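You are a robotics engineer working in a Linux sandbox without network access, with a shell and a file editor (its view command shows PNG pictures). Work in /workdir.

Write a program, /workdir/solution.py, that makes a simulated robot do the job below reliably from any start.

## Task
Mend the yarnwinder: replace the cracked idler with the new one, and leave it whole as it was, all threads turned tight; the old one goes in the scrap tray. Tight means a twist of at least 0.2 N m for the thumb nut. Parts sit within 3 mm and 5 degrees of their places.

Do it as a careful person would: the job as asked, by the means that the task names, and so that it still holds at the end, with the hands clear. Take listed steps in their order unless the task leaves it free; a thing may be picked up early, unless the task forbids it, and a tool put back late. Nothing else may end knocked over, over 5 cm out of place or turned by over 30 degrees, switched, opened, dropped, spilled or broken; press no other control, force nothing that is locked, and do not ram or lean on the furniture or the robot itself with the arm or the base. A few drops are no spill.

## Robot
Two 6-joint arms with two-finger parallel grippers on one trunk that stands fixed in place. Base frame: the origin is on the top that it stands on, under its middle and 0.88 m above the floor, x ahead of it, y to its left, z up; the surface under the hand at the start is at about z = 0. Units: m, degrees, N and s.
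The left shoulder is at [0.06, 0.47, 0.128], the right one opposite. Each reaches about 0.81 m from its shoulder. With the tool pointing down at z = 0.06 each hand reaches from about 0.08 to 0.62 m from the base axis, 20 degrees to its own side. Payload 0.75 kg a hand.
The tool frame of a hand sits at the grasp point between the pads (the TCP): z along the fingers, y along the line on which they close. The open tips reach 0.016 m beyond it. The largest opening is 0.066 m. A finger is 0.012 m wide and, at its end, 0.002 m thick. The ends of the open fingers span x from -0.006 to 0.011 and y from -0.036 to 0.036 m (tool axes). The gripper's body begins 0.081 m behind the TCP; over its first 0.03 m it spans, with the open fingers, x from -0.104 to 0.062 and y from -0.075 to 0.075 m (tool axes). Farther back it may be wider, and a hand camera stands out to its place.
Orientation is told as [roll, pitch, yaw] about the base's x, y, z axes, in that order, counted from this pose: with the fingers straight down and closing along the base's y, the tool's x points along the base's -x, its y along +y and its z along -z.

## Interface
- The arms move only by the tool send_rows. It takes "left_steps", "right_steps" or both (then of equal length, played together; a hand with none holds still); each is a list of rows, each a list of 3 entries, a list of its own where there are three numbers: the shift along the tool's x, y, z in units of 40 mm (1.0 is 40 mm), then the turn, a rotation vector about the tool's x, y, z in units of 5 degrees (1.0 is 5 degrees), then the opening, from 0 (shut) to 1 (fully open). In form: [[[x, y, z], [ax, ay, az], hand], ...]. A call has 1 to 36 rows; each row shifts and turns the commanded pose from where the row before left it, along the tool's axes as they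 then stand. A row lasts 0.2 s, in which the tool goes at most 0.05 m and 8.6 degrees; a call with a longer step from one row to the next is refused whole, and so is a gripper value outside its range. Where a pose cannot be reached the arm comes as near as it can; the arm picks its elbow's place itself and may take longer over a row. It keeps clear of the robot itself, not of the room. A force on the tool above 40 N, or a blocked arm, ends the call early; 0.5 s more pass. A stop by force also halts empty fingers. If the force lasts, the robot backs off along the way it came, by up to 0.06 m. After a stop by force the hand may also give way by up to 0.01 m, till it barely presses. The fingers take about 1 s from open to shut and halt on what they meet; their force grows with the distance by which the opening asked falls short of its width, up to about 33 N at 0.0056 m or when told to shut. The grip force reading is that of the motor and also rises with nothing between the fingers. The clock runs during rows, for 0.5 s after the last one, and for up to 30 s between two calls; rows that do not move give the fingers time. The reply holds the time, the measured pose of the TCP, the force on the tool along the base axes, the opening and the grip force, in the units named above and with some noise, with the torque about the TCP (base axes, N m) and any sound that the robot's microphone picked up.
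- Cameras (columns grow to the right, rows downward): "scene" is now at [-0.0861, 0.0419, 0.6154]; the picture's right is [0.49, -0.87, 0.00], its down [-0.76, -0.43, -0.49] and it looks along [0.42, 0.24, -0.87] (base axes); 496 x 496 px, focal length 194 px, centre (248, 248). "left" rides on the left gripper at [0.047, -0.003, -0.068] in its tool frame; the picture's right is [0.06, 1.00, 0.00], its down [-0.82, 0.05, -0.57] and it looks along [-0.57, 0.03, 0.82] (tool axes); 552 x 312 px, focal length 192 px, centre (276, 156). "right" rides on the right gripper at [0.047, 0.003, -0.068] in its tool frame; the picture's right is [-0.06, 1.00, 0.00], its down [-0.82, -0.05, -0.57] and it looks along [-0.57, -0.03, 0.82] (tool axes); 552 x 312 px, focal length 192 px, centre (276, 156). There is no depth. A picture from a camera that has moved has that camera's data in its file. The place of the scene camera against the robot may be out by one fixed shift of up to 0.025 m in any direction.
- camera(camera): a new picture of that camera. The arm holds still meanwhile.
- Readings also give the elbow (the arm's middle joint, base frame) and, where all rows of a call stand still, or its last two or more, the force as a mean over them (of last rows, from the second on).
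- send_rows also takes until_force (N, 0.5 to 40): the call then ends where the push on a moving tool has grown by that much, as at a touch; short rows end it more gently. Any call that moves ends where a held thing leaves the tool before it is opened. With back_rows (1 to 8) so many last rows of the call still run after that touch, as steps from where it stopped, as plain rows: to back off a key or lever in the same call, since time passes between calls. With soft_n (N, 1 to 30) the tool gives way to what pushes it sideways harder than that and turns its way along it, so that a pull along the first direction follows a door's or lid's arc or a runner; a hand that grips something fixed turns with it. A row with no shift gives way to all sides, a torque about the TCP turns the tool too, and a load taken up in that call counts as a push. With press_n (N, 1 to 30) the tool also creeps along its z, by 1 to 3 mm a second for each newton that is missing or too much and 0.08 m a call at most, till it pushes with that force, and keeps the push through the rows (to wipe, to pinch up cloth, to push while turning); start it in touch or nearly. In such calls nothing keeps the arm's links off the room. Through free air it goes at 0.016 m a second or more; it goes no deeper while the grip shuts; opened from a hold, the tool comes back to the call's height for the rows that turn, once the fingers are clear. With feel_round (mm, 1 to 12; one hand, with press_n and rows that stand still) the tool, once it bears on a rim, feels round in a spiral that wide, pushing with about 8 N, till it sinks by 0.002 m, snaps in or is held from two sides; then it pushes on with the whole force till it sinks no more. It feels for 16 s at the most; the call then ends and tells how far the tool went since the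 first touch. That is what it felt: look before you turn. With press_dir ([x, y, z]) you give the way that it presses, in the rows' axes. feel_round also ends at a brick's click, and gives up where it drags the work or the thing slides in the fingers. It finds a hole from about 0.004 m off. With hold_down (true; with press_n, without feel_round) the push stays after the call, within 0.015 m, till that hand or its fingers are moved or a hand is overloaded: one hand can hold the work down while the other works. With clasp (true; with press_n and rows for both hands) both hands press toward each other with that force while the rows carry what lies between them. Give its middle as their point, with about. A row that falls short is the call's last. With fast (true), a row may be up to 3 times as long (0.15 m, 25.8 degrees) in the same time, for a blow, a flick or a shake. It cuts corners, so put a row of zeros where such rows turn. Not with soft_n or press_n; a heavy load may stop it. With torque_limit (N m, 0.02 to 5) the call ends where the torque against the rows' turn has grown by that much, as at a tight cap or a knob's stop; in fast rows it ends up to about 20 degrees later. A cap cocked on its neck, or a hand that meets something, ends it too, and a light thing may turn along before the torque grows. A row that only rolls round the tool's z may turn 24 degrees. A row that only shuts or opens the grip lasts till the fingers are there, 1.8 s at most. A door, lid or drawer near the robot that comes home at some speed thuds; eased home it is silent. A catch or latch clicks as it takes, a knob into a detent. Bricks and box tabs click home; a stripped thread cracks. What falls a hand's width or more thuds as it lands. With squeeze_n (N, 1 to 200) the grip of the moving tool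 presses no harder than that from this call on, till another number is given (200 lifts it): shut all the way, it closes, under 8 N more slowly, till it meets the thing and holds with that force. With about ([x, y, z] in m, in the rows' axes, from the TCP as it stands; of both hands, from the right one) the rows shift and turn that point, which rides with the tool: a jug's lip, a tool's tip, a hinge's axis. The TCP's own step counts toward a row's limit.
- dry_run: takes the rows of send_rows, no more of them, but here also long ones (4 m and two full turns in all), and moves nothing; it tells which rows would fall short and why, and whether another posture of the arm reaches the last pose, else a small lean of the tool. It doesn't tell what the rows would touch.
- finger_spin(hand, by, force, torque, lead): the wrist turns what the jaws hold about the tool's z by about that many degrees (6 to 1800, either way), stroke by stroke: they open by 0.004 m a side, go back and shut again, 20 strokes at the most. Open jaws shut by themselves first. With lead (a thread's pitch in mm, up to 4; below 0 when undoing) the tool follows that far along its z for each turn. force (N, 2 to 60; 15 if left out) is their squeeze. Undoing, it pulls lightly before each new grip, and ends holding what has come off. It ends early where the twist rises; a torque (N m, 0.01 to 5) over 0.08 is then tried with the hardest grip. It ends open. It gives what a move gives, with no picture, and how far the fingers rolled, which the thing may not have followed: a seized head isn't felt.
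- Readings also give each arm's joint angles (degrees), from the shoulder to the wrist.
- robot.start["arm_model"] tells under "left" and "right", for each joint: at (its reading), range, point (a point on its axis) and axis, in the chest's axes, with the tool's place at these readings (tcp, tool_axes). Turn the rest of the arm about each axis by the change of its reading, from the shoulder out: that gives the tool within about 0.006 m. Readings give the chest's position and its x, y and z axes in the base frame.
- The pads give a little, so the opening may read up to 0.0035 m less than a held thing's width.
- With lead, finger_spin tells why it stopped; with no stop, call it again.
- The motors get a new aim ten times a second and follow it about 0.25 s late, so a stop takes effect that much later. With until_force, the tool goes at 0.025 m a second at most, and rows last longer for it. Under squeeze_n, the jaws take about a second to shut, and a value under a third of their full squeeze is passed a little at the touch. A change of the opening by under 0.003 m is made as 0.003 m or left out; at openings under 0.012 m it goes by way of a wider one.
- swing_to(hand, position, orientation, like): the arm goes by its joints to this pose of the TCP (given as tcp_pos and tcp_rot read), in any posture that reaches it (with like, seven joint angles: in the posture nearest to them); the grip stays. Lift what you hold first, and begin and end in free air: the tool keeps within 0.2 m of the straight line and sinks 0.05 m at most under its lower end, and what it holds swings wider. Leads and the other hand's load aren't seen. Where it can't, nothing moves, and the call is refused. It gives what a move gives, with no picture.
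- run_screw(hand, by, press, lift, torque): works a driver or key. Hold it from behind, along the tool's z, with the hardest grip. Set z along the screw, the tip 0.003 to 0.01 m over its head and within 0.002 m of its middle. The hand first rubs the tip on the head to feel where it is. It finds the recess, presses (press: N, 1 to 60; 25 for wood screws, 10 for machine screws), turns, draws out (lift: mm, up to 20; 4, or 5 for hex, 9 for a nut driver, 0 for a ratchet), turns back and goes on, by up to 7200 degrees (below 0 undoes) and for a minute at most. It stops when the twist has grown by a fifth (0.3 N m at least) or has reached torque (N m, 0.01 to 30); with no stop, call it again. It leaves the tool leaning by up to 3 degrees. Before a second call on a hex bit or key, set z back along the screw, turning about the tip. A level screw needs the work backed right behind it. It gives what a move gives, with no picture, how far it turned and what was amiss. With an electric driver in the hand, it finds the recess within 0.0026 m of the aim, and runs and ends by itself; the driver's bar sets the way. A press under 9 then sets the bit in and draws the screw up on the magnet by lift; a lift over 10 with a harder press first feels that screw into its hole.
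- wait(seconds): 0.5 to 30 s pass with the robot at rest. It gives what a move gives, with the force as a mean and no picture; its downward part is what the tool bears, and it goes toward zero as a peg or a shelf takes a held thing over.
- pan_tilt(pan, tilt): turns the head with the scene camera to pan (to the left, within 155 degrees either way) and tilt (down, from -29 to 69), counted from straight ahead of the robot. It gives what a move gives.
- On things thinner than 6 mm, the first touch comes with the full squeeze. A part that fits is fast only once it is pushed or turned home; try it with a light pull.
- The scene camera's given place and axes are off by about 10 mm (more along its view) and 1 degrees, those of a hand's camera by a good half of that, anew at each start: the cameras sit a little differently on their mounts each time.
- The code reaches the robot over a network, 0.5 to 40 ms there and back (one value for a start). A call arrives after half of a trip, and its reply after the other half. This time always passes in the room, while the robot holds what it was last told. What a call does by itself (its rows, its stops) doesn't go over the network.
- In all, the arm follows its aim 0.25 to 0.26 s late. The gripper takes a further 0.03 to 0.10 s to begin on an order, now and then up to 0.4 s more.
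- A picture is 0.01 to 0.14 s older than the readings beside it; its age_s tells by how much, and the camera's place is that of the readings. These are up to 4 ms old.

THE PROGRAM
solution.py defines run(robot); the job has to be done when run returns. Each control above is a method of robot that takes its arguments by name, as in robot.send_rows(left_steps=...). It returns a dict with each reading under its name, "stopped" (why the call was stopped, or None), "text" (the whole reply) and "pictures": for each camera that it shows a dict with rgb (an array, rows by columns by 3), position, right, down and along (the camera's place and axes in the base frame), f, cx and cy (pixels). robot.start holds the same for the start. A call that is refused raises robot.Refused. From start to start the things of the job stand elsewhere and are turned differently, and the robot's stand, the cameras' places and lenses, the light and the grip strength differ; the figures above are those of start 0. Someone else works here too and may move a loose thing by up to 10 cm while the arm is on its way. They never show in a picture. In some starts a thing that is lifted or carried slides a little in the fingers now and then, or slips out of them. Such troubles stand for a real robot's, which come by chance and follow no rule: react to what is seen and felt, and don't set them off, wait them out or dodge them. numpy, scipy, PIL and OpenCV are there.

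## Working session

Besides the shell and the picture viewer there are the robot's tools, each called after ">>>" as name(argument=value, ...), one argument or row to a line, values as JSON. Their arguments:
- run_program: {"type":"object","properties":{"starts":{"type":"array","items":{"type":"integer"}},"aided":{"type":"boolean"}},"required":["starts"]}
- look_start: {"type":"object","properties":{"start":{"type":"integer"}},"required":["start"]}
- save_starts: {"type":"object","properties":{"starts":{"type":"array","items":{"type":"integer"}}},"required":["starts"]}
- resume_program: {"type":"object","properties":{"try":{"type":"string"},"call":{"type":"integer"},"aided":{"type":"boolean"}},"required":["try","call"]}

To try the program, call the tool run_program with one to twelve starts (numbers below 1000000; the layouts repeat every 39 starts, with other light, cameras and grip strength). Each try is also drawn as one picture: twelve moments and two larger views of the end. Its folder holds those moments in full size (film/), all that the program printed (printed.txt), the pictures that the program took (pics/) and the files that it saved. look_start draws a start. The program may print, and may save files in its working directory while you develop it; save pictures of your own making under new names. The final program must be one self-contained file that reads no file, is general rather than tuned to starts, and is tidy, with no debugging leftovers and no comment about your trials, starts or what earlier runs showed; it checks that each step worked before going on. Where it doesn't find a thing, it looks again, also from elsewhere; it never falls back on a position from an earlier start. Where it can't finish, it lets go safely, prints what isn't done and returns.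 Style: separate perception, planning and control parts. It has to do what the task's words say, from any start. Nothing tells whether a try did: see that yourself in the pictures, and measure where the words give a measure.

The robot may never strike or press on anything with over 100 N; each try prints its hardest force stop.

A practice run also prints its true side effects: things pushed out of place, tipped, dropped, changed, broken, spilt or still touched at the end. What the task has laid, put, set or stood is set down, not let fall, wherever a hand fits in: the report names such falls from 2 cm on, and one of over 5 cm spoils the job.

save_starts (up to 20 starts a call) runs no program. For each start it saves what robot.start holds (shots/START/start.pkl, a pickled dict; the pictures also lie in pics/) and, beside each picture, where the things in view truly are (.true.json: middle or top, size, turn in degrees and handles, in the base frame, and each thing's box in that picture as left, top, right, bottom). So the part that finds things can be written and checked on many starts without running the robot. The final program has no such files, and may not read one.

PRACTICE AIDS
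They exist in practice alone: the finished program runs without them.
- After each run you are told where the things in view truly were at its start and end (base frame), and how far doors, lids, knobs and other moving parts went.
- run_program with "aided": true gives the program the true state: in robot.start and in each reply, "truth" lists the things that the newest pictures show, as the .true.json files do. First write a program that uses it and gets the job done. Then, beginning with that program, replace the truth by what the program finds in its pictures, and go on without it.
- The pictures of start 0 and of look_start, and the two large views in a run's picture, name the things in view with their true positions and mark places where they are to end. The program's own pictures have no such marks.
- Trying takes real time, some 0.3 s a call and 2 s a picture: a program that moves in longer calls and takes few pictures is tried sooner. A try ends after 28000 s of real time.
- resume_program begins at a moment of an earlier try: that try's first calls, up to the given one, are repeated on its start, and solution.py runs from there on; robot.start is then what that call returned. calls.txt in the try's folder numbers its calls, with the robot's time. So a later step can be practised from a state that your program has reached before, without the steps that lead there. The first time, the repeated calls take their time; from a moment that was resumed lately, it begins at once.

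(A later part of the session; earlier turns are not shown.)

View /workdir/v/a.png

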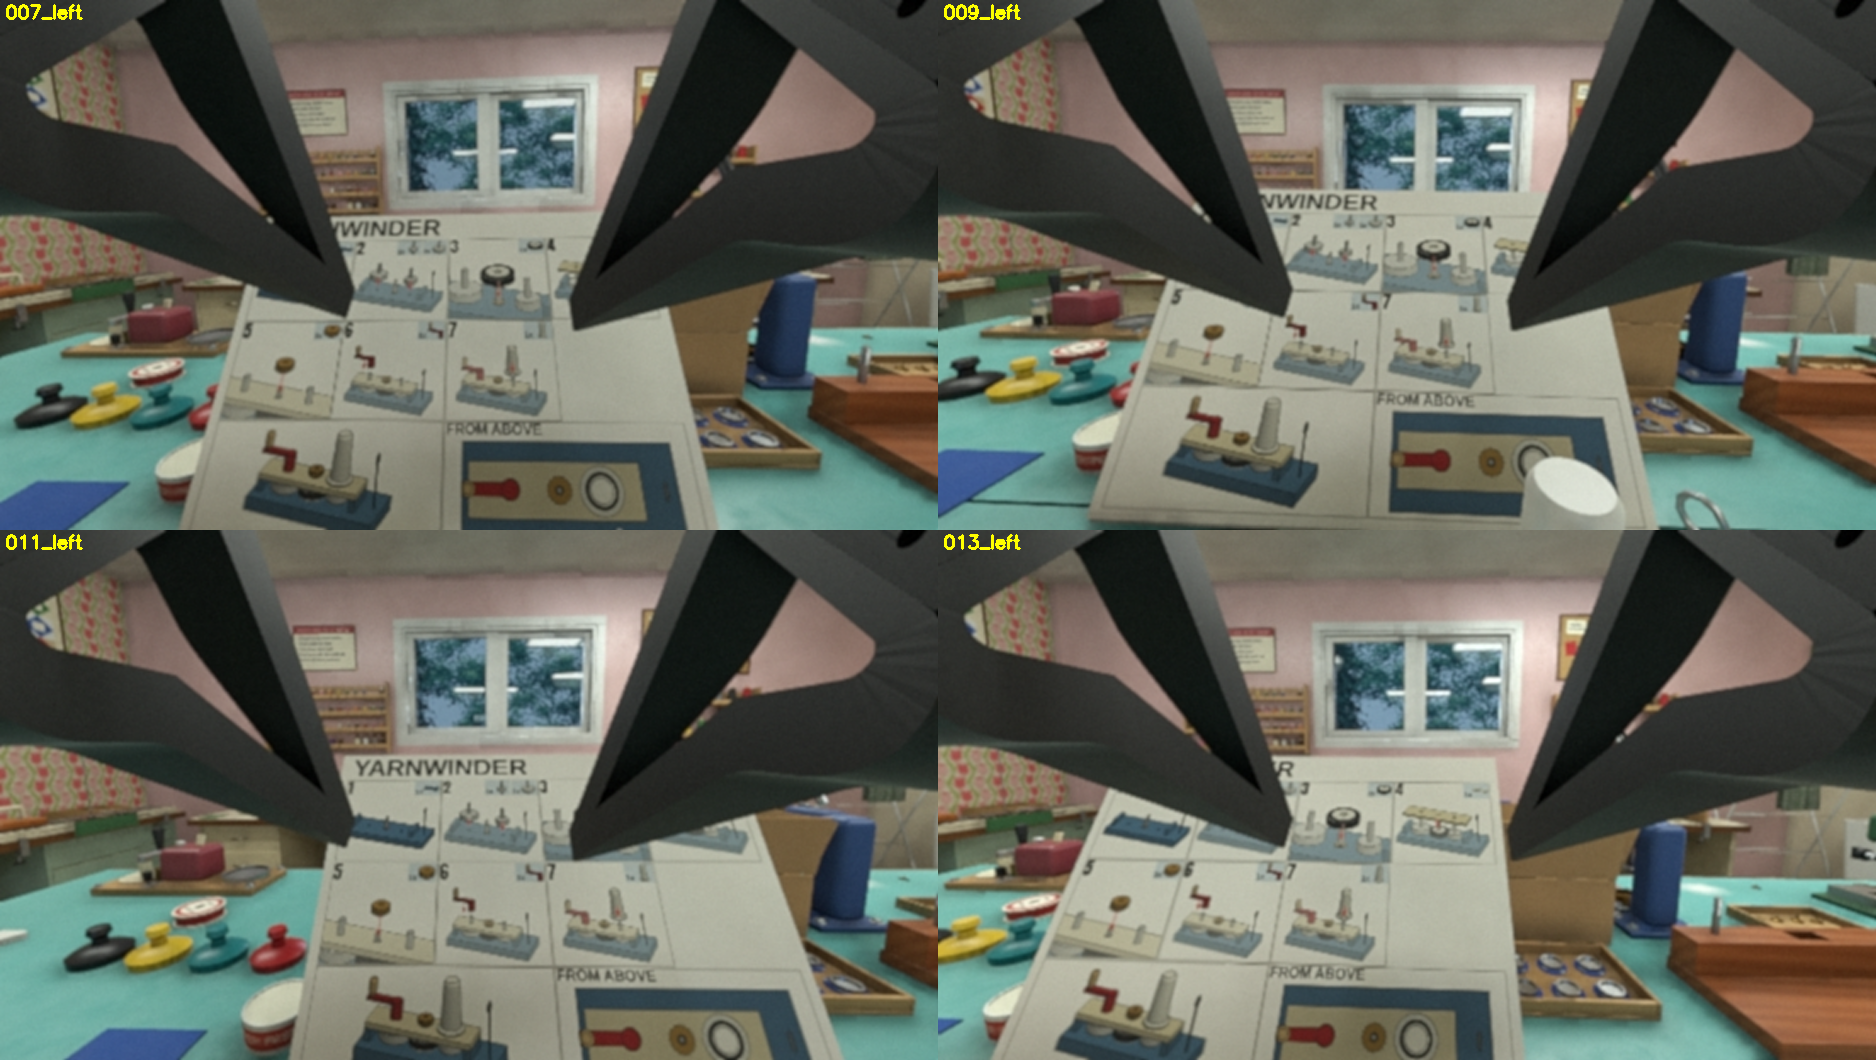

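View /workdir/v/b.png

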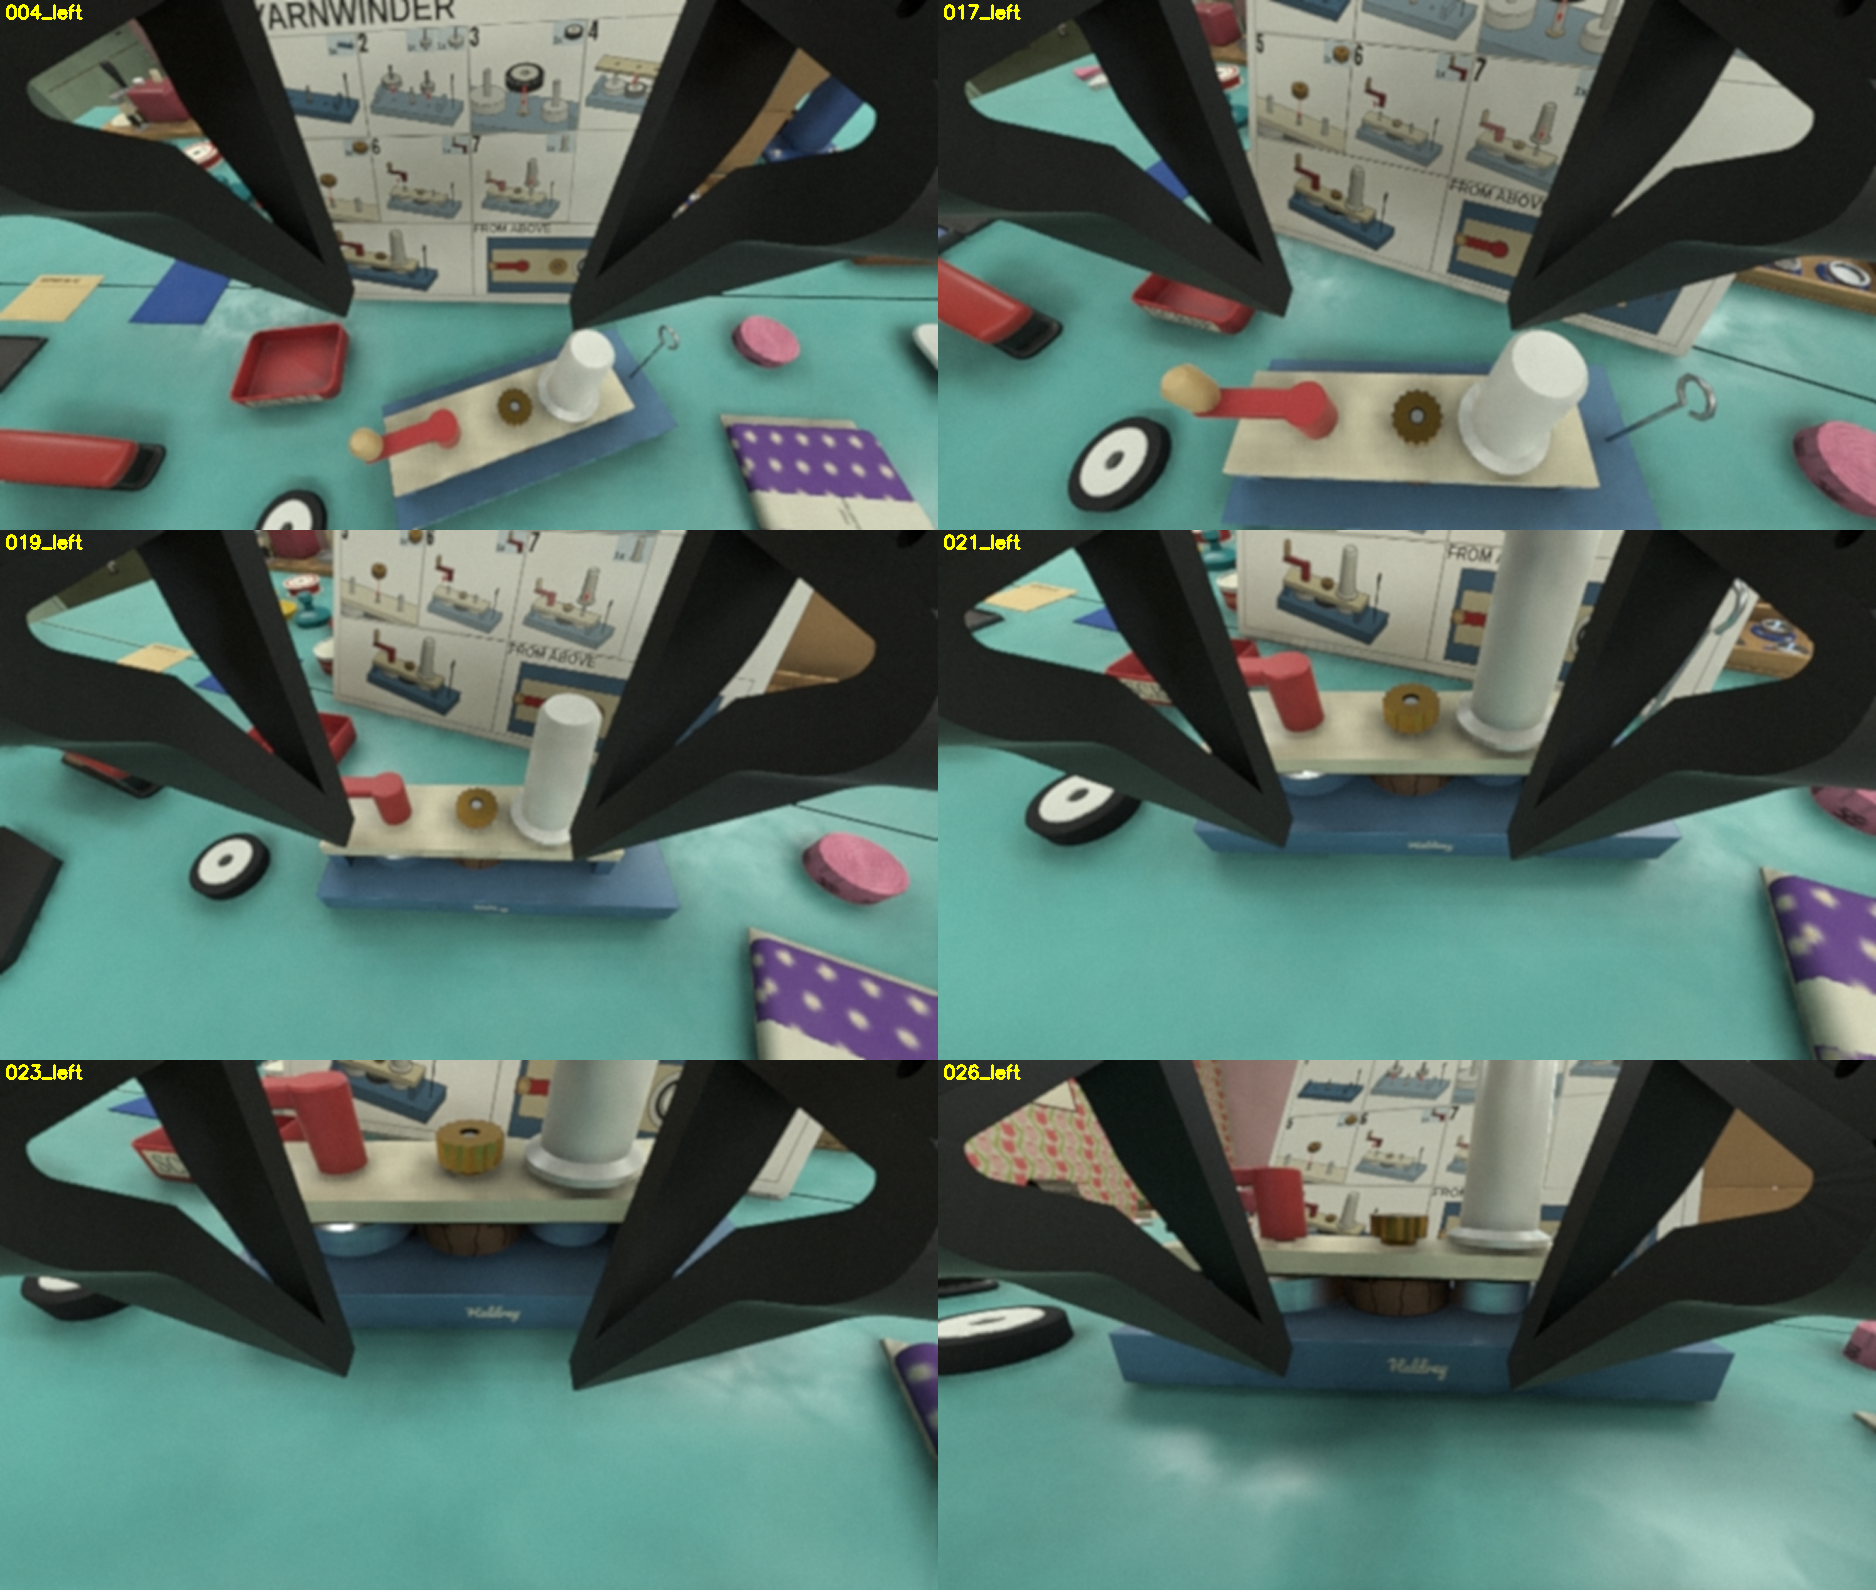

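```bash
mkdir -p /workdir/dev && cd /workdir && cat > dev/base.py <<'E'
import numpy as np, pickle, os, sys, time
from scipy.spatial.transform import Rotation as Rot
np.set_printoptions(precision=4,suppress=True,linewidth=200)
R0=np.diag([-1.,1.,-1.])
def rot_of(rpy): return Rot.from_euler('xyz',rpy,degrees=True).as_matrix()@R0
def rpy_of(R): return Rot.from_matrix(R@R0).as_euler('xyz',degrees=True)
def expm(v): return Rot.from_rotvec(v).as_matrix()
def logm(R): return Rot.from_matrix(R).as_rotvec()
class Rec:
    """records all calls"""
    def __init__(s,robot): s.r=robot; s.start=robot.start; s.Refused=robot.Refused; s.log=[('start',{},robot.start)]
    def __getattr__(s,n):
        f=getattr(s.r,n)
        def g(**kw):
            r=f(**kw); s.log.append((n,kw,r)); return r
        return g
    def save(s): pickle.dump(s.log,open('log.pkl','wb'))
class Kin:
    def __init__(s,m,chest=(0,0,0.128)):
        k=[0,1,3,4,5,6]
        s.at=np.radians(np.array(m['at'])[k]); s.pt=np.array(m['point'])[k]+chest; s.ax=np.array(m['axis'])[k]
        s.ax/=np.linalg.norm(s.ax,axis=1)[:,None]
        s.p=np.array(m['tcp'])+chest; s.R=Rot.from_matrix(np.array(m['tool_axes']).T).as_matrix()
    def fk(s,q):
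        R=np.eye(3);t=np.zeros(3);ax=[];pt=[]
        for i in range(6):
            ax.append(R@s.ax[i]);pt.append(R@s.pt[i]+t)
            Ri=expm(s.ax[i]*(q[i]-s.at[i]))
            t=t+R@(s.pt[i]-Ri@s.pt[i]);R=R@Ri
        p=R@s.p+t
        J=np.array([np.r_[np.cross(a,p-o),a] for a,o in zip(ax,pt)]).T
        return p,R@s.R,J
    def ik(s,p,R,q):
        q=np.array(q,float)
        for i in range(20):
            p1,R1,J=s.fk(q);e=np.r_[p-p1,logm(R@R1.T)]
            if np.abs(e).max()<1e-7: break
            d=np.linalg.solve(J,e);q+=d*min(1,0.5/np.abs(d).max())
        return q
def qof(r,h='left'): return np.radians(np.array(r[h+'_joint angles'])[[0,1,3,4,5,6]])
class Arm:
    def __init__(s,robot,h='left'):
        s.robot=robot;s.h=h;s.r=robot.start;s.p,s.R=s.pose();s.w=1.0
    def pose(s): return np.array(s.r[s.h+'_tcp_pos']),rot_of(s.r[s.h+'_tcp_rot'])
    def rows(s,p,R,n=None,v=0.03):
        rv=logm(s.R.T@R)
        n=n or int(max(1,np.ceil(np.linalg.norm(p-s.p)/v),np.ceil(np.degrees(np.linalg.norm(rv))/7)))
        rows=[];Rc=s.R
        for i in range(n):
            rows.append([list(Rc.T@(p-s.p)/n/0.04),list(np.degrees(rv)/n/5),s.w]);Rc=Rc@expm(rv/n)
        s.p=np.array(p,float);s.R=R
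        return rows
    def send(s,rows,**kw):
        s.r=s.robot.send_rows(**{s.h+'_steps':rows},**kw);return s.r
    def go(s,p,R=None,n=None,v=0.03,still=0,**kw):
        R=s.R if R is None else (rot_of(R) if np.ndim(R)==1 else R)
        return s.send(s.rows(np.array(p,float),R,n,v)+[[[0,0,0],[0,0,0],s.w]]*still,**kw)
    def grip(s,w,**kw):
        s.w=w;return s.send([[[0,0,0],[0,0,0],w]],**kw)
    def show(s,tag=''):
        r=s.r;h=s.h
        print(f"{r['clock']:6.1f} {tag}",r[h+'_tcp_pos'],r[h+'_tcp_rot'],'F',r[h+'_ft_force'],'T',r[h+'_torque'],'w',r[h+'_width'],r[h+'_grasp_force'],r['stopped'],*[l for l in r['text'].split('\n') if not l.startswith(('left','right','clock','chest','head'))])
E
cat > solution.py <<'E'
import sys; sys.path.insert(0,'/workdir/dev')
from base import *
def run(robot):
    robot=Rec(robot)
    try: main(robot)
    finally: robot.save()
def main(robot):
    st=robot.start
    T={t['name']:t for t in st['truth']}
    a=Arm(robot);K=Kin(st['arm_model']['left'])
    n=np.array(T['thumb nut']['centre']);yaw=T['thumb nut']['yaw']
    def rep(tag):
        p,R=a.pose();q0=qof(a.r);q=K.ik(p,R,q0);qc=K.ik(a.p,a.R,q0)
        J=K.fk(q)[2];tau=J.T@np.r_[a.r['left_ft_force'],a.r['left_torque']]
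        print(f"{a.r['clock']:5.1f}",tag,'dp',np.round((p-a.p)*1000,1),'q',np.round(np.degrees(q),2),'err',np.round(np.degrees(qc-q),2),'tau',np.round(tau,2))
    a.go([0.28,0.2,0.27],[0,0,0]);rep('a')
    p0=n+[0,0,0.125]
    a.go(p0,[0,0,yaw]);rep('b');robot.camera(camera='left')
    for t in (0.5,0.5,1,3):
        a.r=robot.wait(seconds=t);rep('wait')
    for ax in range(3):
        for s in [1]*5+[-1]*10+[1]*5:
            d=np.zeros(3);d[ax]=s*0.002
            a.go(a.p+d);rep('xyz'[ax]+'%+d'%s)
    robot.camera(camera='left')
E
```

```text
(no output)
```

>>> run_program(
  starts=[0],
  aided=true,
)

```text
start 0: the program ran to its end; ended at 55 s after 68 calls; force stops 0; side effects: none; picture: runs/005_start0/film.png
truly, at the start (base frame, m): yarnwinder base middle [0.306, 0.093, 0.059], turned -69.0 degrees; drive wheel middle [0.282, 0.155, 0.043], turned -69.0 degrees; new idler middle [0.215, 0.28, 0.008], turned -80.0 degrees; wheel cover middle [0.3, 0.108, 0.051], turned -69.0 degrees; thumb nut middle [0.302, 0.103, 0.062], turned -69.0 degrees; winder crank middle [0.274, 0.176, 0.087], turned -69.0 degrees; winding cone middle [0.319, 0.06, 0.099], turned -69.0 degrees; cracked idler middle [0.302, 0.103, 0.035], turned -69.0 degrees; scrap tray top [0.348, 0.327, 0.004], turned -82.0 degrees; scrap tray middle [0.348, 0.327, 0.014], turned -82.0 degrees; bag sealer plug middle [0.393, -0.57, 0.085], turned -90.0 degrees; stapler arm middle [0.25, 0.499, 0.041], turned to -0.0 degrees (shut 0.0, open 9.0); paste pot middle [0.51, 0.4, 0.015], turned -90.0 degrees; stapler middle [0.25, 0.5, 0.016], turned -90.0 degrees; mount board card middle [0.45, 0.52, 0.002], turned -90.0 degrees; kitchen scale tare button middle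 [0.214, -0.425, 0.019], slid to -0.0 (shut 0.0, open 0.002)
truly, at the end (base frame, m): yarnwinder base middle [0.306, 0.093, 0.059], turned -69.0 degrees; new idler middle [0.215, 0.28, 0.008], turned -80.0 degrees; wheel cover middle [0.3, 0.108, 0.051], turned -69.0 degrees; thumb nut middle [0.302, 0.103, 0.062], turned -69.0 degrees; winder crank middle [0.274, 0.176, 0.087], turned -69.0 degrees; winding cone middle [0.319, 0.06, 0.099], turned -69.0 degrees; scrap tray top [0.348, 0.327, 0.004], turned -82.0 degrees; yarnwinder leaflet middle [0.53, 0.145, 0.133], turned -90.0 degrees; bag sealer plug middle [0.393, -0.57, 0.085], turned -90.0 degrees; scrap tray middle [0.348, 0.327, 0.014], turned -82.0 degrees; carded fat quarter middle [0.25, -0.14, 0.008], turned 0.0 degrees; rolled tape measure middle [0.39, -0.15, 0.009], turned 90.0 degrees; kitchen scale tare button middle [0.214, -0.425, 0.019], slid to -0.0 (shut 0.0, open 0.002); kitchen scale middle [0.3, -0.37, 0.009], turned -90.0 degrees; button blank middle [0.566, -0.103, 0.009], turned 90.0 degrees; paste pot middle [0.51, 0.4, 0.015], turned -90.0 degrees
truly, parts that move: stapler arm turns from 0 (shut) to 9 (open) degrees: -0 at the start, -0 to -0 on the way, -0 at the end; kitchen scale tare button slides from 0 (shut) to 2 (open) mm: -0 at the start, -0 to -0 on the way, -0 at the end
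8.95 -12.27] err [-0.17 -1.28 -0.9   0.48  0.44 -0.19] tau [-0.13  3.22  3.12 -0.08  0.42  0.02]
 45.1 z-1 dp [  0.2   0.4 -12.3] q [ 56.77  17.27  75.52  -0.49  89.   -12.27] err [-0.17 -1.3  -0.45  0.48  0.01 -0.18] tau [-0.02  2.24  1.01 -0.04 -0.33 -0.01]
 45.8 z-1 dp [  0.4   0.  -10.1] q [ 56.76  17.22  75.56  -0.45  88.82 -12.28] err [-0.15 -1.24 -0.12  0.44 -0.19 -0.17] tau [ 0.03  0.85 -1.37  0.04 -1.25  0.05]
 46.6 z-1 dp [ 1.4 -1.1 -8.5] q [ 56.74  17.3   75.51  -0.48  88.48 -12.3 ] err [-0.14 -1.31  0.3   0.47 -0.22 -0.16] tau [-0.04 -0.86 -4.99 -0.06 -3.17  0.06]
 47.3 z-1 dp [ 1.1 -1.1 -9.2] q [ 56.76  17.22  76.13  -0.46  87.83 -12.27] err [-0.16 -1.22  0.03  0.45  0.06 -0.18] tau [-0.15 -0.98 -4.94 -0.11 -3.08  0.03]
 48.0 z-1 dp [ 1.  -0.9 -9.1] q [ 56.76  17.2   76.53  -0.46  87.45 -12.27] err [-0.16 -1.18 -0.01  0.45  0.06 -0.18] tau [ 0.37 -1.38 -5.18  0.11 -3.05  0.04]
 48.7 z-1 dp [ 1.2 -1.2 -7.5] q [ 56.75  17.21  76.59  -0.44  87.29 -12.28] err [-0.15 -1.17  0.29  0.43 -0.15 -0.17] tau [-0.01 -1.16 -4.64 -0.03 -2.74  0.02]
 49.5 z-1 dp [ 1.  -0.9 -8.4] q [ 56.75  17.18  77.19  -0.44  86.71 -12.27] err [-0.15 -1.12  0.04  0.43  0.05 -0.18] tau [-0.36 -1.04 -4.72 -0.19 -2.82  0.02]
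 50.2 z-1 dp [ 0.8 -0.7 -7.7] q [ 56.76  17.14  77.5   -0.44  86.45 -12.26] err [-0.16 -1.06  0.08  0.43 -0.06 -0.19] tau [ 0.09 -0.94 -4.58  0.01 -2.78 -0.01]
 50.9 z-1 dp [ 1.2 -1.3 -6.8] q [ 56.74  17.17  77.67  -0.4   86.06 -12.28] err [-0.14 -1.06  0.25  0.39 -0.03 -0.17] tau [-0.02 -1.37 -4.55 -0.03 -2.53 -0.01]
 51.6 z-1 dp [ 1.1 -1.5 -5.7] q [ 56.81  17.19  77.8   -0.5   85.88 -12.21] err [-0.21 -1.05  0.45  0.48 -0.22 -0.24] tau [-0.37 -1.1  -3.86 -0.18 -2.12 -0.02]
 52.3 z+1 dp [ 1.1 -1.4 -7.8] q [ 56.8   17.18  77.84  -0.5   85.85 -12.21] err [-0.2  -1.06  0.07  0.48  0.17 -0.24] tau [ 0.12  0.14 -0.62  0.08 -0.76  0.01]
 53.1 z+1 dp [ 0.8 -0.5 -9.5] q [ 56.75  17.14  77.85  -0.44  86.1  -12.28] err [-0.14 -1.05 -0.27  0.43  0.29 -0.17] tau [ 0.01  2.26  2.61 -0.02  0.54  0.01]
 53.8 z+1 dp [  0.3   0.3 -11.4] q [ 56.73  17.17  77.79  -0.41  86.45 -12.3 ] err [-0.13 -1.11 -0.56  0.4   0.32 -0.15] tau [ 0.16  2.98  3.07  0.08  0.49 -0.02]
 54.5 z+1 dp [  0.    0.5 -12.5] q [ 56.75  17.16  77.64  -0.43  86.71 -12.27] err [-0.15 -1.12 -0.76  0.42  0.43 -0.18] tau [0.03 2.47 3.06 0.02 0.79 0.01]
 55.2 z+1 dp [ -0.2   0.6 -12.9] q [ 56.77  17.09  77.43  -0.43  86.98 -12.26] err [-0.17 -1.07 -0.9   0.42  0.53 -0.19] tau [0.26 2.86 3.23 0.13 0.67 0.03]
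```

```bash
cd /workdir && cat $(ls -d runs/* | tail -1)/printed.txt
```

```text
  2.0 a dp [-1.2  1.9 -0.1] q [50.9  -2.   84.4  -0.18 97.72 50.72] err [-0.07  0.37 -0.46  0.21 -0.01  0.05] tau [-0.09  1.23  5.    0.03  2.44 -0.08]
  4.6 b dp [ 1.2  3.4 -0.7] q [ 56.45  15.87  76.88  -0.51  87.71 -12.18] err [ 0.15  0.15 -0.36  0.5  -0.2  -0.27] tau [-0.3   1.31  5.22 -0.14  3.69  0.03]
  5.6 wait dp [ 1.4  3.  -0.6] q [ 56.49  15.87  76.86  -0.59  87.61 -12.23] err [ 0.11  0.15 -0.33  0.57 -0.1  -0.22] tau [-0.74  1.01  4.81 -0.39  3.54  0.03]
  6.7 wait dp [ 1.4  3.  -0.6] q [ 56.49  15.87  76.86  -0.59  87.61 -12.23] err [ 0.11  0.15 -0.33  0.57 -0.1  -0.22] tau [-0.37  1.03  4.51 -0.24  3.26  0.06]
  8.2 wait dp [ 1.5  2.6 -0.5] q [ 56.5   15.88  76.82  -0.56  87.54 -12.23] err [ 0.1   0.14 -0.3   0.55 -0.03 -0.22] tau [ 0.27  0.67  3.    0.03  2.3  -0.01]
 11.7 wait dp [ 1.5  1.9 -0.4] q [ 56.54  15.93  76.73  -0.54  87.48 -12.29] err [ 0.06  0.09 -0.21  0.53  0.03 -0.16] tau [-0.2  -0.09  2.07 -0.14  1.9   0.02]
 12.4 x+1 dp [-0.4  1.8 -0.4] q [ 56.54  15.96  76.69  -0.54  87.49 -12.39] err [-0.16  0.29 -0.5   0.53  0.12 -0.28] tau [-0.23  2.13  5.83 -0.14  3.31  0.02]
 13.2 x+1 dp [-0.9  0.6  0.7] q [ 56.45  16.26  76.05  -0.52  87.74 -12.58] err [-0.28  0.22 -0.19  0.51 -0.02 -0.3 ] tau [0.21 1.85 5.7  0.02 3.2  0.01]
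 13.9 x+1 dp [0.  0.7 0.9] q [ 56.12  16.5   75.65  -0.5   87.8  -12.91] err [-0.17  0.21 -0.14  0.49  0.04 -0.19] tau [0.57 1.78 5.59 0.2  3.17 0.04]
 14.6 x+1 dp [-0.7  1.1  0.9] q [ 55.95  16.58  75.53  -0.5   87.83 -13.08] err [-0.21  0.36 -0.36  0.49  0.11 -0.23] tau [0.57 1.71 5.44 0.22 3.16 0.04]
 15.3 x+1 dp [-0.5  1.6 -0.4] q [ 55.69  16.83  75.4   -0.52  87.8  -13.34] err [-0.17  0.34 -0.59  0.51  0.26 -0.19] tau [ 0.08  1.83  6.01 -0.01  3.6   0.04]
 16.0 x-1 dp [ 1.6  1.5 -0.4] q [ 55.69  16.86  75.36  -0.52  87.81 -13.34] err [ 0.05  0.08 -0.2   0.51  0.13  0.03] tau [-0.16 -0.17  1.06 -0.17  0.97 -0.01]
 16.8 x-1 dp [ 3.3  1.2 -0.8] q [ 55.74  16.88  75.41  -0.52  87.75 -13.39] err [ 0.21 -0.17  0.1   0.51  0.09  0.29] tau [-0.46 -2.2  -3.39 -0.31 -1.19 -0.02]
 17.5 x-1 dp [ 3.3  1.  -3.3] q [ 55.96  16.93  75.81  -0.49  87.61 -13.07] err [ 0.21 -0.46  0.04  0.48  0.11  0.19] tau [-0.28 -1.63 -3.74 -0.24 -1.78 -0.04]
 18.2 x-1 dp [ 3.2  1.1 -4.9] q [ 56.16  16.92  76.14  -0.46  87.61 -12.87] err [ 0.22 -0.67  0.05  0.45  0.01  0.2 ] tau [-0.02 -1.49 -4.16 -0.12 -2.28 -0.03]
 18.9 x-1 dp [ 3.1  0.4 -5.8] q [ 56.45  16.88  76.37  -0.48  87.52 -12.58] err [ 0.15 -0.86  0.15  0.47 -0.01  0.13] tau [-0.18 -1.64 -4.56 -0.23 -2.43 -0.04]
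 19.7 x-1 dp [ 2.8 -0.2 -7.4] q [ 56.77  16.95  76.58  -0.54  87.54 -12.26] err [ 0.05 -1.16  0.28  0.53 -0.14  0.03] tau [-0.8  -1.48 -4.99 -0.49 -2.83 -0.03]
 20.4 x-1 dp [ 2.3 -0.9 -8.4] q [ 57.05  16.89  76.86  -0.46  87.44 -12.08] err [-0.01 -1.32  0.32  0.45 -0.14  0.06] tau [-0.19 -1.13 -5.01 -0.18 -3.02 -0.04]
 21.1 x-1 dp [  2.2  -0.9 -11. ] q [ 57.31  16.9   77.34  -0.51  87.24 -11.81] err [-0.05 -1.55  0.16  0.5  -0.04  0.02] tau [-0.7  -1.08 -5.42 -0.35 -3.36 -0.01]
 21.8 x-1 dp [  2.3  -0.8 -12.4] q [ 57.48  16.85  77.69  -0.45  87.16 -11.64] err [-0.   -1.72  0.14  0.44 -0.06  0.07] tau [-0.73 -0.89 -5.81 -0.45 -3.79 -0.03]
 22.6 x-1 dp [  3.3  -0.2 -13.6] q [ 57.55  16.66  78.2   -0.45  86.84 -11.57] err [ 0.15 -1.75 -0.06  0.44  0.16  0.22] tau [-0.31 -0.82 -5.64 -0.3  -3.66 -0.09]
 23.3 x+1 dp [  1.3  -0.1 -13.6] q [ 57.54  16.64  78.23  -0.45  86.83 -11.58] err [-0.06 -1.51 -0.4   0.44  0.27  0.01] tau [ 0.27  1.19 -1.56  0.06 -1.87 -0.02]
 24.0 x+1 dp [ -0.7  -0.1 -13.4] q [ 57.58  16.56  78.32  -0.53  86.71 -11.54] err [-0.32 -1.21 -0.81  0.52  0.49 -0.25] tau [ 0.49  1.93  1.15  0.18 -0.27  0.02]
 24.8 x+1 dp [ -0.9   0.3 -12.3] q [ 57.35  16.6   78.04  -0.51  86.84 -11.78] err [-0.31 -1.03 -0.86  0.5   0.46 -0.24] tau [0.28 2.76 3.52 0.13 0.93 0.01]
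 25.5 x+1 dp [-1.  -0.4 -9.2] q [ 57.2   16.58  77.46  -0.53  87.02 -11.93] err [-0.38 -0.79 -0.61  0.52  0.38 -0.3 ] tau [ 0.22  2.2   3.97  0.06  1.63 -0.02]
 26.2 x+1 dp [-0.9  0.2 -7.7] q [ 56.9   16.55  77.22  -0.49  87.1  -12.12] err [-0.3  -0.54 -0.69  0.48  0.41 -0.33] tau [0.35 2.59 4.39 0.13 1.78 0.03]
 26.9 y+1 dp [ 0.2 -1.5 -6.9] q [ 56.76  16.62  76.97  -0.5   87.28 -12.26] err [-0.31 -0.94  0.06  0.48  0.07 -0.33] tau [ 0.5  -0.05 -1.2   0.19 -0.94  0.04]
 27.6 y+1 dp [ 0.7 -2.8 -7.1] q [ 56.66  16.55  77.1   -0.5   87.21 -12.37] err [-0.35 -1.22  0.42  0.49 -0.02 -0.37] tau [ 0.25 -0.64 -2.95  0.08 -1.92  0.03]
 28.4 y+1 dp [ 0.6 -2.8 -9.5] q [ 56.52  16.53  77.6   -0.49  87.15 -12.5 ] err [-0.36 -1.53  0.42  0.48 -0.11 -0.38] tau [ 0.65 -1.06 -5.2   0.21 -3.19  0.01]
 29.1 y+1 dp [  0.8  -2.4 -11.7] q [ 56.32  16.47  78.12  -0.48  87.1  -12.7 ] err [-0.31 -1.81  0.39  0.47 -0.21 -0.33] tau [ 0.44 -0.63 -5.85  0.12 -3.93 -0.01]
 29.8 y+1 dp [  0.6  -2.5 -11.4] q [ 56.2   16.06  78.67  -0.47  86.87 -12.82] err [-0.33 -1.73  0.32  0.45 -0.13 -0.36] tau [ 0.34 -0.68 -5.8   0.08 -3.81  0.05]
 30.5 y-1 dp [  0.6  -0.4 -11.4] q [ 56.19  16.04  78.69  -0.47  86.86 -12.83] err [-0.17 -1.38 -0.19  0.45  0.03 -0.2 ] tau [ 0.07  0.62 -2.17 -0.04 -1.92  0.  ]
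 31.3 y-1 dp [  0.6   1.5 -11.2] q [ 56.2   16.05  78.64  -0.47  86.9  -12.82] err [-0.03 -1.06 -0.62  0.45  0.14 -0.06] tau [-0.16  2.12  2.08 -0.11  0.56 -0.01]
 32.0 y-1 dp [ 0.9  1.8 -9.1] q [ 56.28  15.98  78.33  -0.45  86.77 -12.74] err [ 0.03 -0.64 -0.81  0.44  0.42  0.  ] tau [-0.28  2.72  4.34 -0.19  1.69 -0.05]
 32.7 y-1 dp [ 0.9  2.5 -7.2] q [ 56.4   16.02  77.91  -0.5   86.94 -12.62] err [ 0.06 -0.34 -0.88  0.49  0.41  0.03] tau [-0.47  2.71  4.66 -0.26  1.88 -0.01]
 33.4 y-1 dp [ 1.7  1.9 -2. ] q [ 56.48  15.98  76.96  -0.45  87.22 -12.55] err [ 0.12  0.04 -0.44  0.43  0.29  0.1 ] tau [-0.26  1.78  5.64 -0.23  3.21 -0.07]
 34.2 y-1 dp [ 1.1  2.8 -1.3] q [ 56.61  16.03  76.76  -0.42  87.28 -12.42] err [ 0.13  0.34 -0.74  0.41  0.4   0.11] tau [-0.09  1.66  5.58 -0.08  3.2  -0.02]
 35.0 y-1 dp [ 1.4  2.5 -0.9] q [ 56.74  16.45  76.06  -0.42  87.55 -12.29] err [ 0.14  0.26 -0.55  0.41  0.28  0.13] tau [-0.34  1.85  5.66 -0.22  3.2  -0.08]
 35.7 y-1 dp [ 1.   3.1 -0.4] q [ 56.93  16.63  75.7   -0.52  87.71 -12.1 ] err [ 0.1   0.43 -0.71  0.51  0.29  0.08] tau [-0.55  1.98  5.94 -0.26  3.35 -0.06]
 36.4 y-1 dp [ 0.7  2.5 -0.7] q [ 57.1   17.07  75.11  -0.42  87.89 -12.04] err [ 0.07  0.34 -0.65  0.41  0.29  0.15] tau [-0.47  1.62  5.83 -0.23  3.48 -0.02]
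 37.2 y-1 dp [ 0.4  2.7 -0.9] q [ 57.26  17.35  74.73  -0.42  87.99 -11.88] err [ 0.05  0.41 -0.79  0.41  0.36  0.13] tau [-0.19  1.93  5.9  -0.11  3.39 -0.03]
 37.9 y+1 dp [ 0.3  0.4 -0.9] q [ 57.29  17.39  74.67  -0.42  88.01 -11.85] err [-0.12  0.02 -0.2   0.41  0.17 -0.04] tau [-0.19  1.29  3.34 -0.11  1.7  -0.01]
 38.6 y+1 dp [ 0.8 -1.3 -0.9] q [ 57.22  17.4   74.66  -0.42  88.01 -11.92] err [-0.19 -0.34  0.33  0.41 -0.01 -0.1 ] tau [ 0.38 -1.66 -2.63  0.14 -1.28  0.02]
 39.3 y+1 dp [ 1.7 -1.8 -2.1] q [ 57.03  17.39  74.9   -0.47  87.97 -12.  ] err [-0.15 -0.68  0.6   0.45 -0.13 -0.16] tau [ 0.52 -2.09 -3.96  0.18 -1.92  0.02]
 40.0 y+1 dp [ 1.5 -1.6 -5.8] q [ 56.91  17.46  75.51  -0.49  87.9  -12.12] err [-0.17 -1.09  0.51  0.48 -0.23 -0.19] tau [ 0.61 -1.64 -4.65  0.25 -2.54  0.06]
 40.8 y+1 dp [ 1.  -1.4 -9.7] q [ 56.81  17.37  76.4   -0.48  87.52 -12.22] err [-0.2  -1.35  0.12  0.47 -0.01 -0.23] tau [ 0.71 -0.84 -5.06  0.27 -3.26  0.02]
 41.5 z+1 dp [  1.   -1.3 -11.7] q [ 56.8   17.35  76.43  -0.48  87.51 -12.23] err [-0.2  -1.35 -0.26  0.47  0.38 -0.22] tau [ 0.04  1.02 -1.74  0.01 -2.13  0.01]
 42.2 z+1 dp [  0.4  -0.5 -13.4] q [ 56.79  17.36  76.35  -0.45  87.88 -12.24] err [-0.19 -1.38 -0.54  0.44  0.38 -0.21] tau [ 0.35  2.62  1.22  0.18 -0.73  0.01]
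 42.9 z+1 dp [  0.2   0.1 -14.2] q [ 56.79  17.36  76.13  -0.49  88.3  -12.24] err [-0.19 -1.39 -0.69  0.48  0.33 -0.21] tau [0.33 3.09 2.88 0.17 0.3  0.04]
 43.7 z+1 dp [  0.4   0.  -13. ] q [ 56.77  17.3   75.61  -0.47  88.79 -12.27] err [-0.16 -1.33 -0.54  0.46  0.23 -0.18] tau [0.62 3.09 3.39 0.28 0.72 0.03]
 44.4 z+1 dp [  0.1   0.5 -14.5] q [ 56.77  17.24  75.6   -0.49  88.95 -12.27] err [-0.17 -1.28 -0.9   0.48  0.44 -0.19] tau [-0.13  3.22  3.12 -0.08  0.42  0.02]
 45.1 z-1 dp [  0.2   0.4 -12.3] q [ 56.77  17.27  75.52  -0.49  89.   -12.27] err [-0.17 -1.3  -0.45  0.48  0.01 -0.18] tau [-0.02  2.24  1.01 -0.04 -0.33 -0.01]
 45.8 z-1 dp [  0.4   0.  -10.1] q [ 56.76  17.22  75.56  -0.45  88.82 -12.28] err [-0.15 -1.24 -0.12  0.44 -0.19 -0.17] tau [ 0.03  0.85 -1.37  0.04 -1.25  0.05]
 46.6 z-1 dp [ 1.4 -1.1 -8.5] q [ 56.74  17.3   75.51  -0.48  88.48 -12.3 ] err [-0.14 -1.31  0.3   0.47 -0.22 -0.16] tau [-0.04 -0.86 -4.99 -0.06 -3.17  0.06]
 47.3 z-1 dp [ 1.1 -1.1 -9.2] q [ 56.76  17.22  76.13  -0.46  87.83 -12.27] err [-0.16 -1.22  0.03  0.45  0.06 -0.18] tau [-0.15 -0.98 -4.94 -0.11 -3.08  0.03]
 48.0 z-1 dp [ 1.  -0.9 -9.1] q [ 56.76  17.2   76.53  -0.46  87.45 -12.27] err [-0.16 -1.18 -0.01  0.45  0.06 -0.18] tau [ 0.37 -1.38 -5.18  0.11 -3.05  0.04]
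 48.7 z-1 dp [ 1.2 -1.2 -7.5] q [ 56.75  17.21  76.59  -0.44  87.29 -12.28] err [-0.15 -1.17  0.29  0.43 -0.15 -0.17] tau [-0.01 -1.16 -4.64 -0.03 -2.74  0.02]
 49.5 z-1 dp [ 1.  -0.9 -8.4] q [ 56.75  17.18  77.19  -0.44  86.71 -12.27] err [-0.15 -1.12  0.04  0.43  0.05 -0.18] tau [-0.36 -1.04 -4.72 -0.19 -2.82  0.02]
 50.2 z-1 dp [ 0.8 -0.7 -7.7] q [ 56.76  17.14  77.5   -0.44  86.45 -12.26] err [-0.16 -1.06  0.08  0.43 -0.06 -0.19] tau [ 0.09 -0.94 -4.58  0.01 -2.78 -0.01]
 50.9 z-1 dp [ 1.2 -1.3 -6.8] q [ 56.74  17.17  77.67  -0.4   86.06 -12.28] err [-0.14 -1.06  0.25  0.39 -0.03 -0.17] tau [-0.02 -1.37 -4.55 -0.03 -2.53 -0.01]
 51.6 z-1 dp [ 1.1 -1.5 -5.7] q [ 56.81  17.19  77.8   -0.5   85.88 -12.21] err [-0.21 -1.05  0.45  0.48 -0.22 -0.24] tau [-0.37 -1.1  -3.86 -0.18 -2.12 -0.02]
 52.3 z+1 dp [ 1.1 -1.4 -7.8] q [ 56.8   17.18  77.84  -0.5   85.85 -12.21] err [-0.2  -1.06  0.07  0.48  0.17 -0.24] tau [ 0.12  0.14 -0.62  0.08 -0.76  0.01]
 53.1 z+1 dp [ 0.8 -0.5 -9.5] q [ 56.75  17.14  77.85  -0.44  86.1  -12.28] err [-0.14 -1.05 -0.27  0.43  0.29 -0.17] tau [ 0.01  2.26  2.61 -0.02  0.54  0.01]
 53.8 z+1 dp [  0.3   0.3 -11.4] q [ 56.73  17.17  77.79  -0.41  86.45 -12.3 ] err [-0.13 -1.11 -0.56  0.4   0.32 -0.15] tau [ 0.16  2.98  3.07  0.08  0.49 -0.02]
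 54.5 z+1 dp [  0.    0.5 -12.5] q [ 56.75  17.16  77.64  -0.43  86.71 -12.27] err [-0.15 -1.12 -0.76  0.42  0.43 -0.18] tau [0.03 2.47 3.06 0.02 0.79 0.01]
 55.2 z+1 dp [ -0.2   0.6 -12.9] q [ 56.77  17.09  77.43  -0.43  86.98 -12.26] err [-0.17 -1.07 -0.9   0.42  0.53 -0.19] tau [0.26 2.86 3.23 0.13 0.67 0.03]
```

```bash
cd /workdir && python3 -c "
import pickle,cv2,numpy as np
ims=[]
for i in range(8):
    s=pickle.load(open(f'shots/{i}/start.pkl','rb'))
    im=s['pictures']['left']['rgb'][:,:,::-1]
    im=(255*(im/255.)**0.6).astype(np.uint8)
    c=cv2.resize(im[100:200,150:400],None,fx=3.6,fy=3.6,interpolation=cv2.INTER_CUBIC)
    cv2.drawMarker(c,(int(126*3.6),int(56*3.6)),(0,255,255))
    ims.append(c)
cv2.imwrite('v/a.png',np.vstack([np.hstack(ims[r*2:r*2+2]) for r in range(4)]))
"
cat > solution.py <<'E'
import sys; sys.path.insert(0,'/workdir/dev')
from base import *
def run(robot):
    robot=Rec(robot)
    try: main(robot)
    finally: robot.save()
def main(robot):
    st=robot.start
    T={t['name']:t for t in st['truth']}
    a=Arm(robot);b=Arm(robot,'right')
    n=np.array(T['thumb nut']['centre']);yaw=T['thumb nut']['yaw']
    a.go([0.25,0.2,0.27],[0,0,0])
    a.go([0.20,0.0,0.2],[0,0,-90]);a.go([0.13,0.12,0.2],[0,0,-90])
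    a.go([0.13,0.12,0.04],[0,10,-90])
    for w in (1,0.8,0.6,0.4,0.2,0.0,1):
        a.grip(w);robot.wait(seconds=0.5);robot.camera(camera='left')
    a.go([0.13,0.12,0.22],[0,0,-90])
    d=np.array([np.cos(np.radians(yaw)),np.sin(np.radians(yaw)),0]);e=np.array([-d[1],d[0],0])
    for dx,dy,z,dyaw,pit in [(0,0,.2,0,0),(0,0,.2,30,0),(0,0,.2,-30,0),(0,0,.2,70,0),(0,0,.2,-70,0),(0,0,.2,0,10),(0,0,.2,0,-10),(-.1,0,.2,0,0),(-.1,0,.16,0,0),(-.05,0,.16,0,0),(-.05,0,.18,0,0),(-.05,-.05,.18,0,0),(-.05,.05,.18,0,0),(0,-.09,.18,90,0),(0,-.09,.1,90,0),(-.05,-.09,.1,90,0),(.05,-.09,.1,90,0),(.05,-.09,.18,90,0),(0.06,0,.18,0,0)]:
        a.go(np.r_[n[:2],z]+dx*d+dy*e,[0,pit,yaw+dyaw],still=2);robot.camera(camera='left')
    a.go([0.22,0.0,0.22],[0,0,0])
    b.go([0.25,-0.25,0.25],[0,0,0]);b.go([0.22,-0.17,0.25],[0,-45,90]);robot.camera(camera='right')
    a.go([0.22,0.0,0.22],[0,0,-90]);robot.camera(camera='right')
    a.go([0.22,0.0,0.22],[0,0,-180]);robot.camera(camera='right')
E
```

```text
(no output)
```

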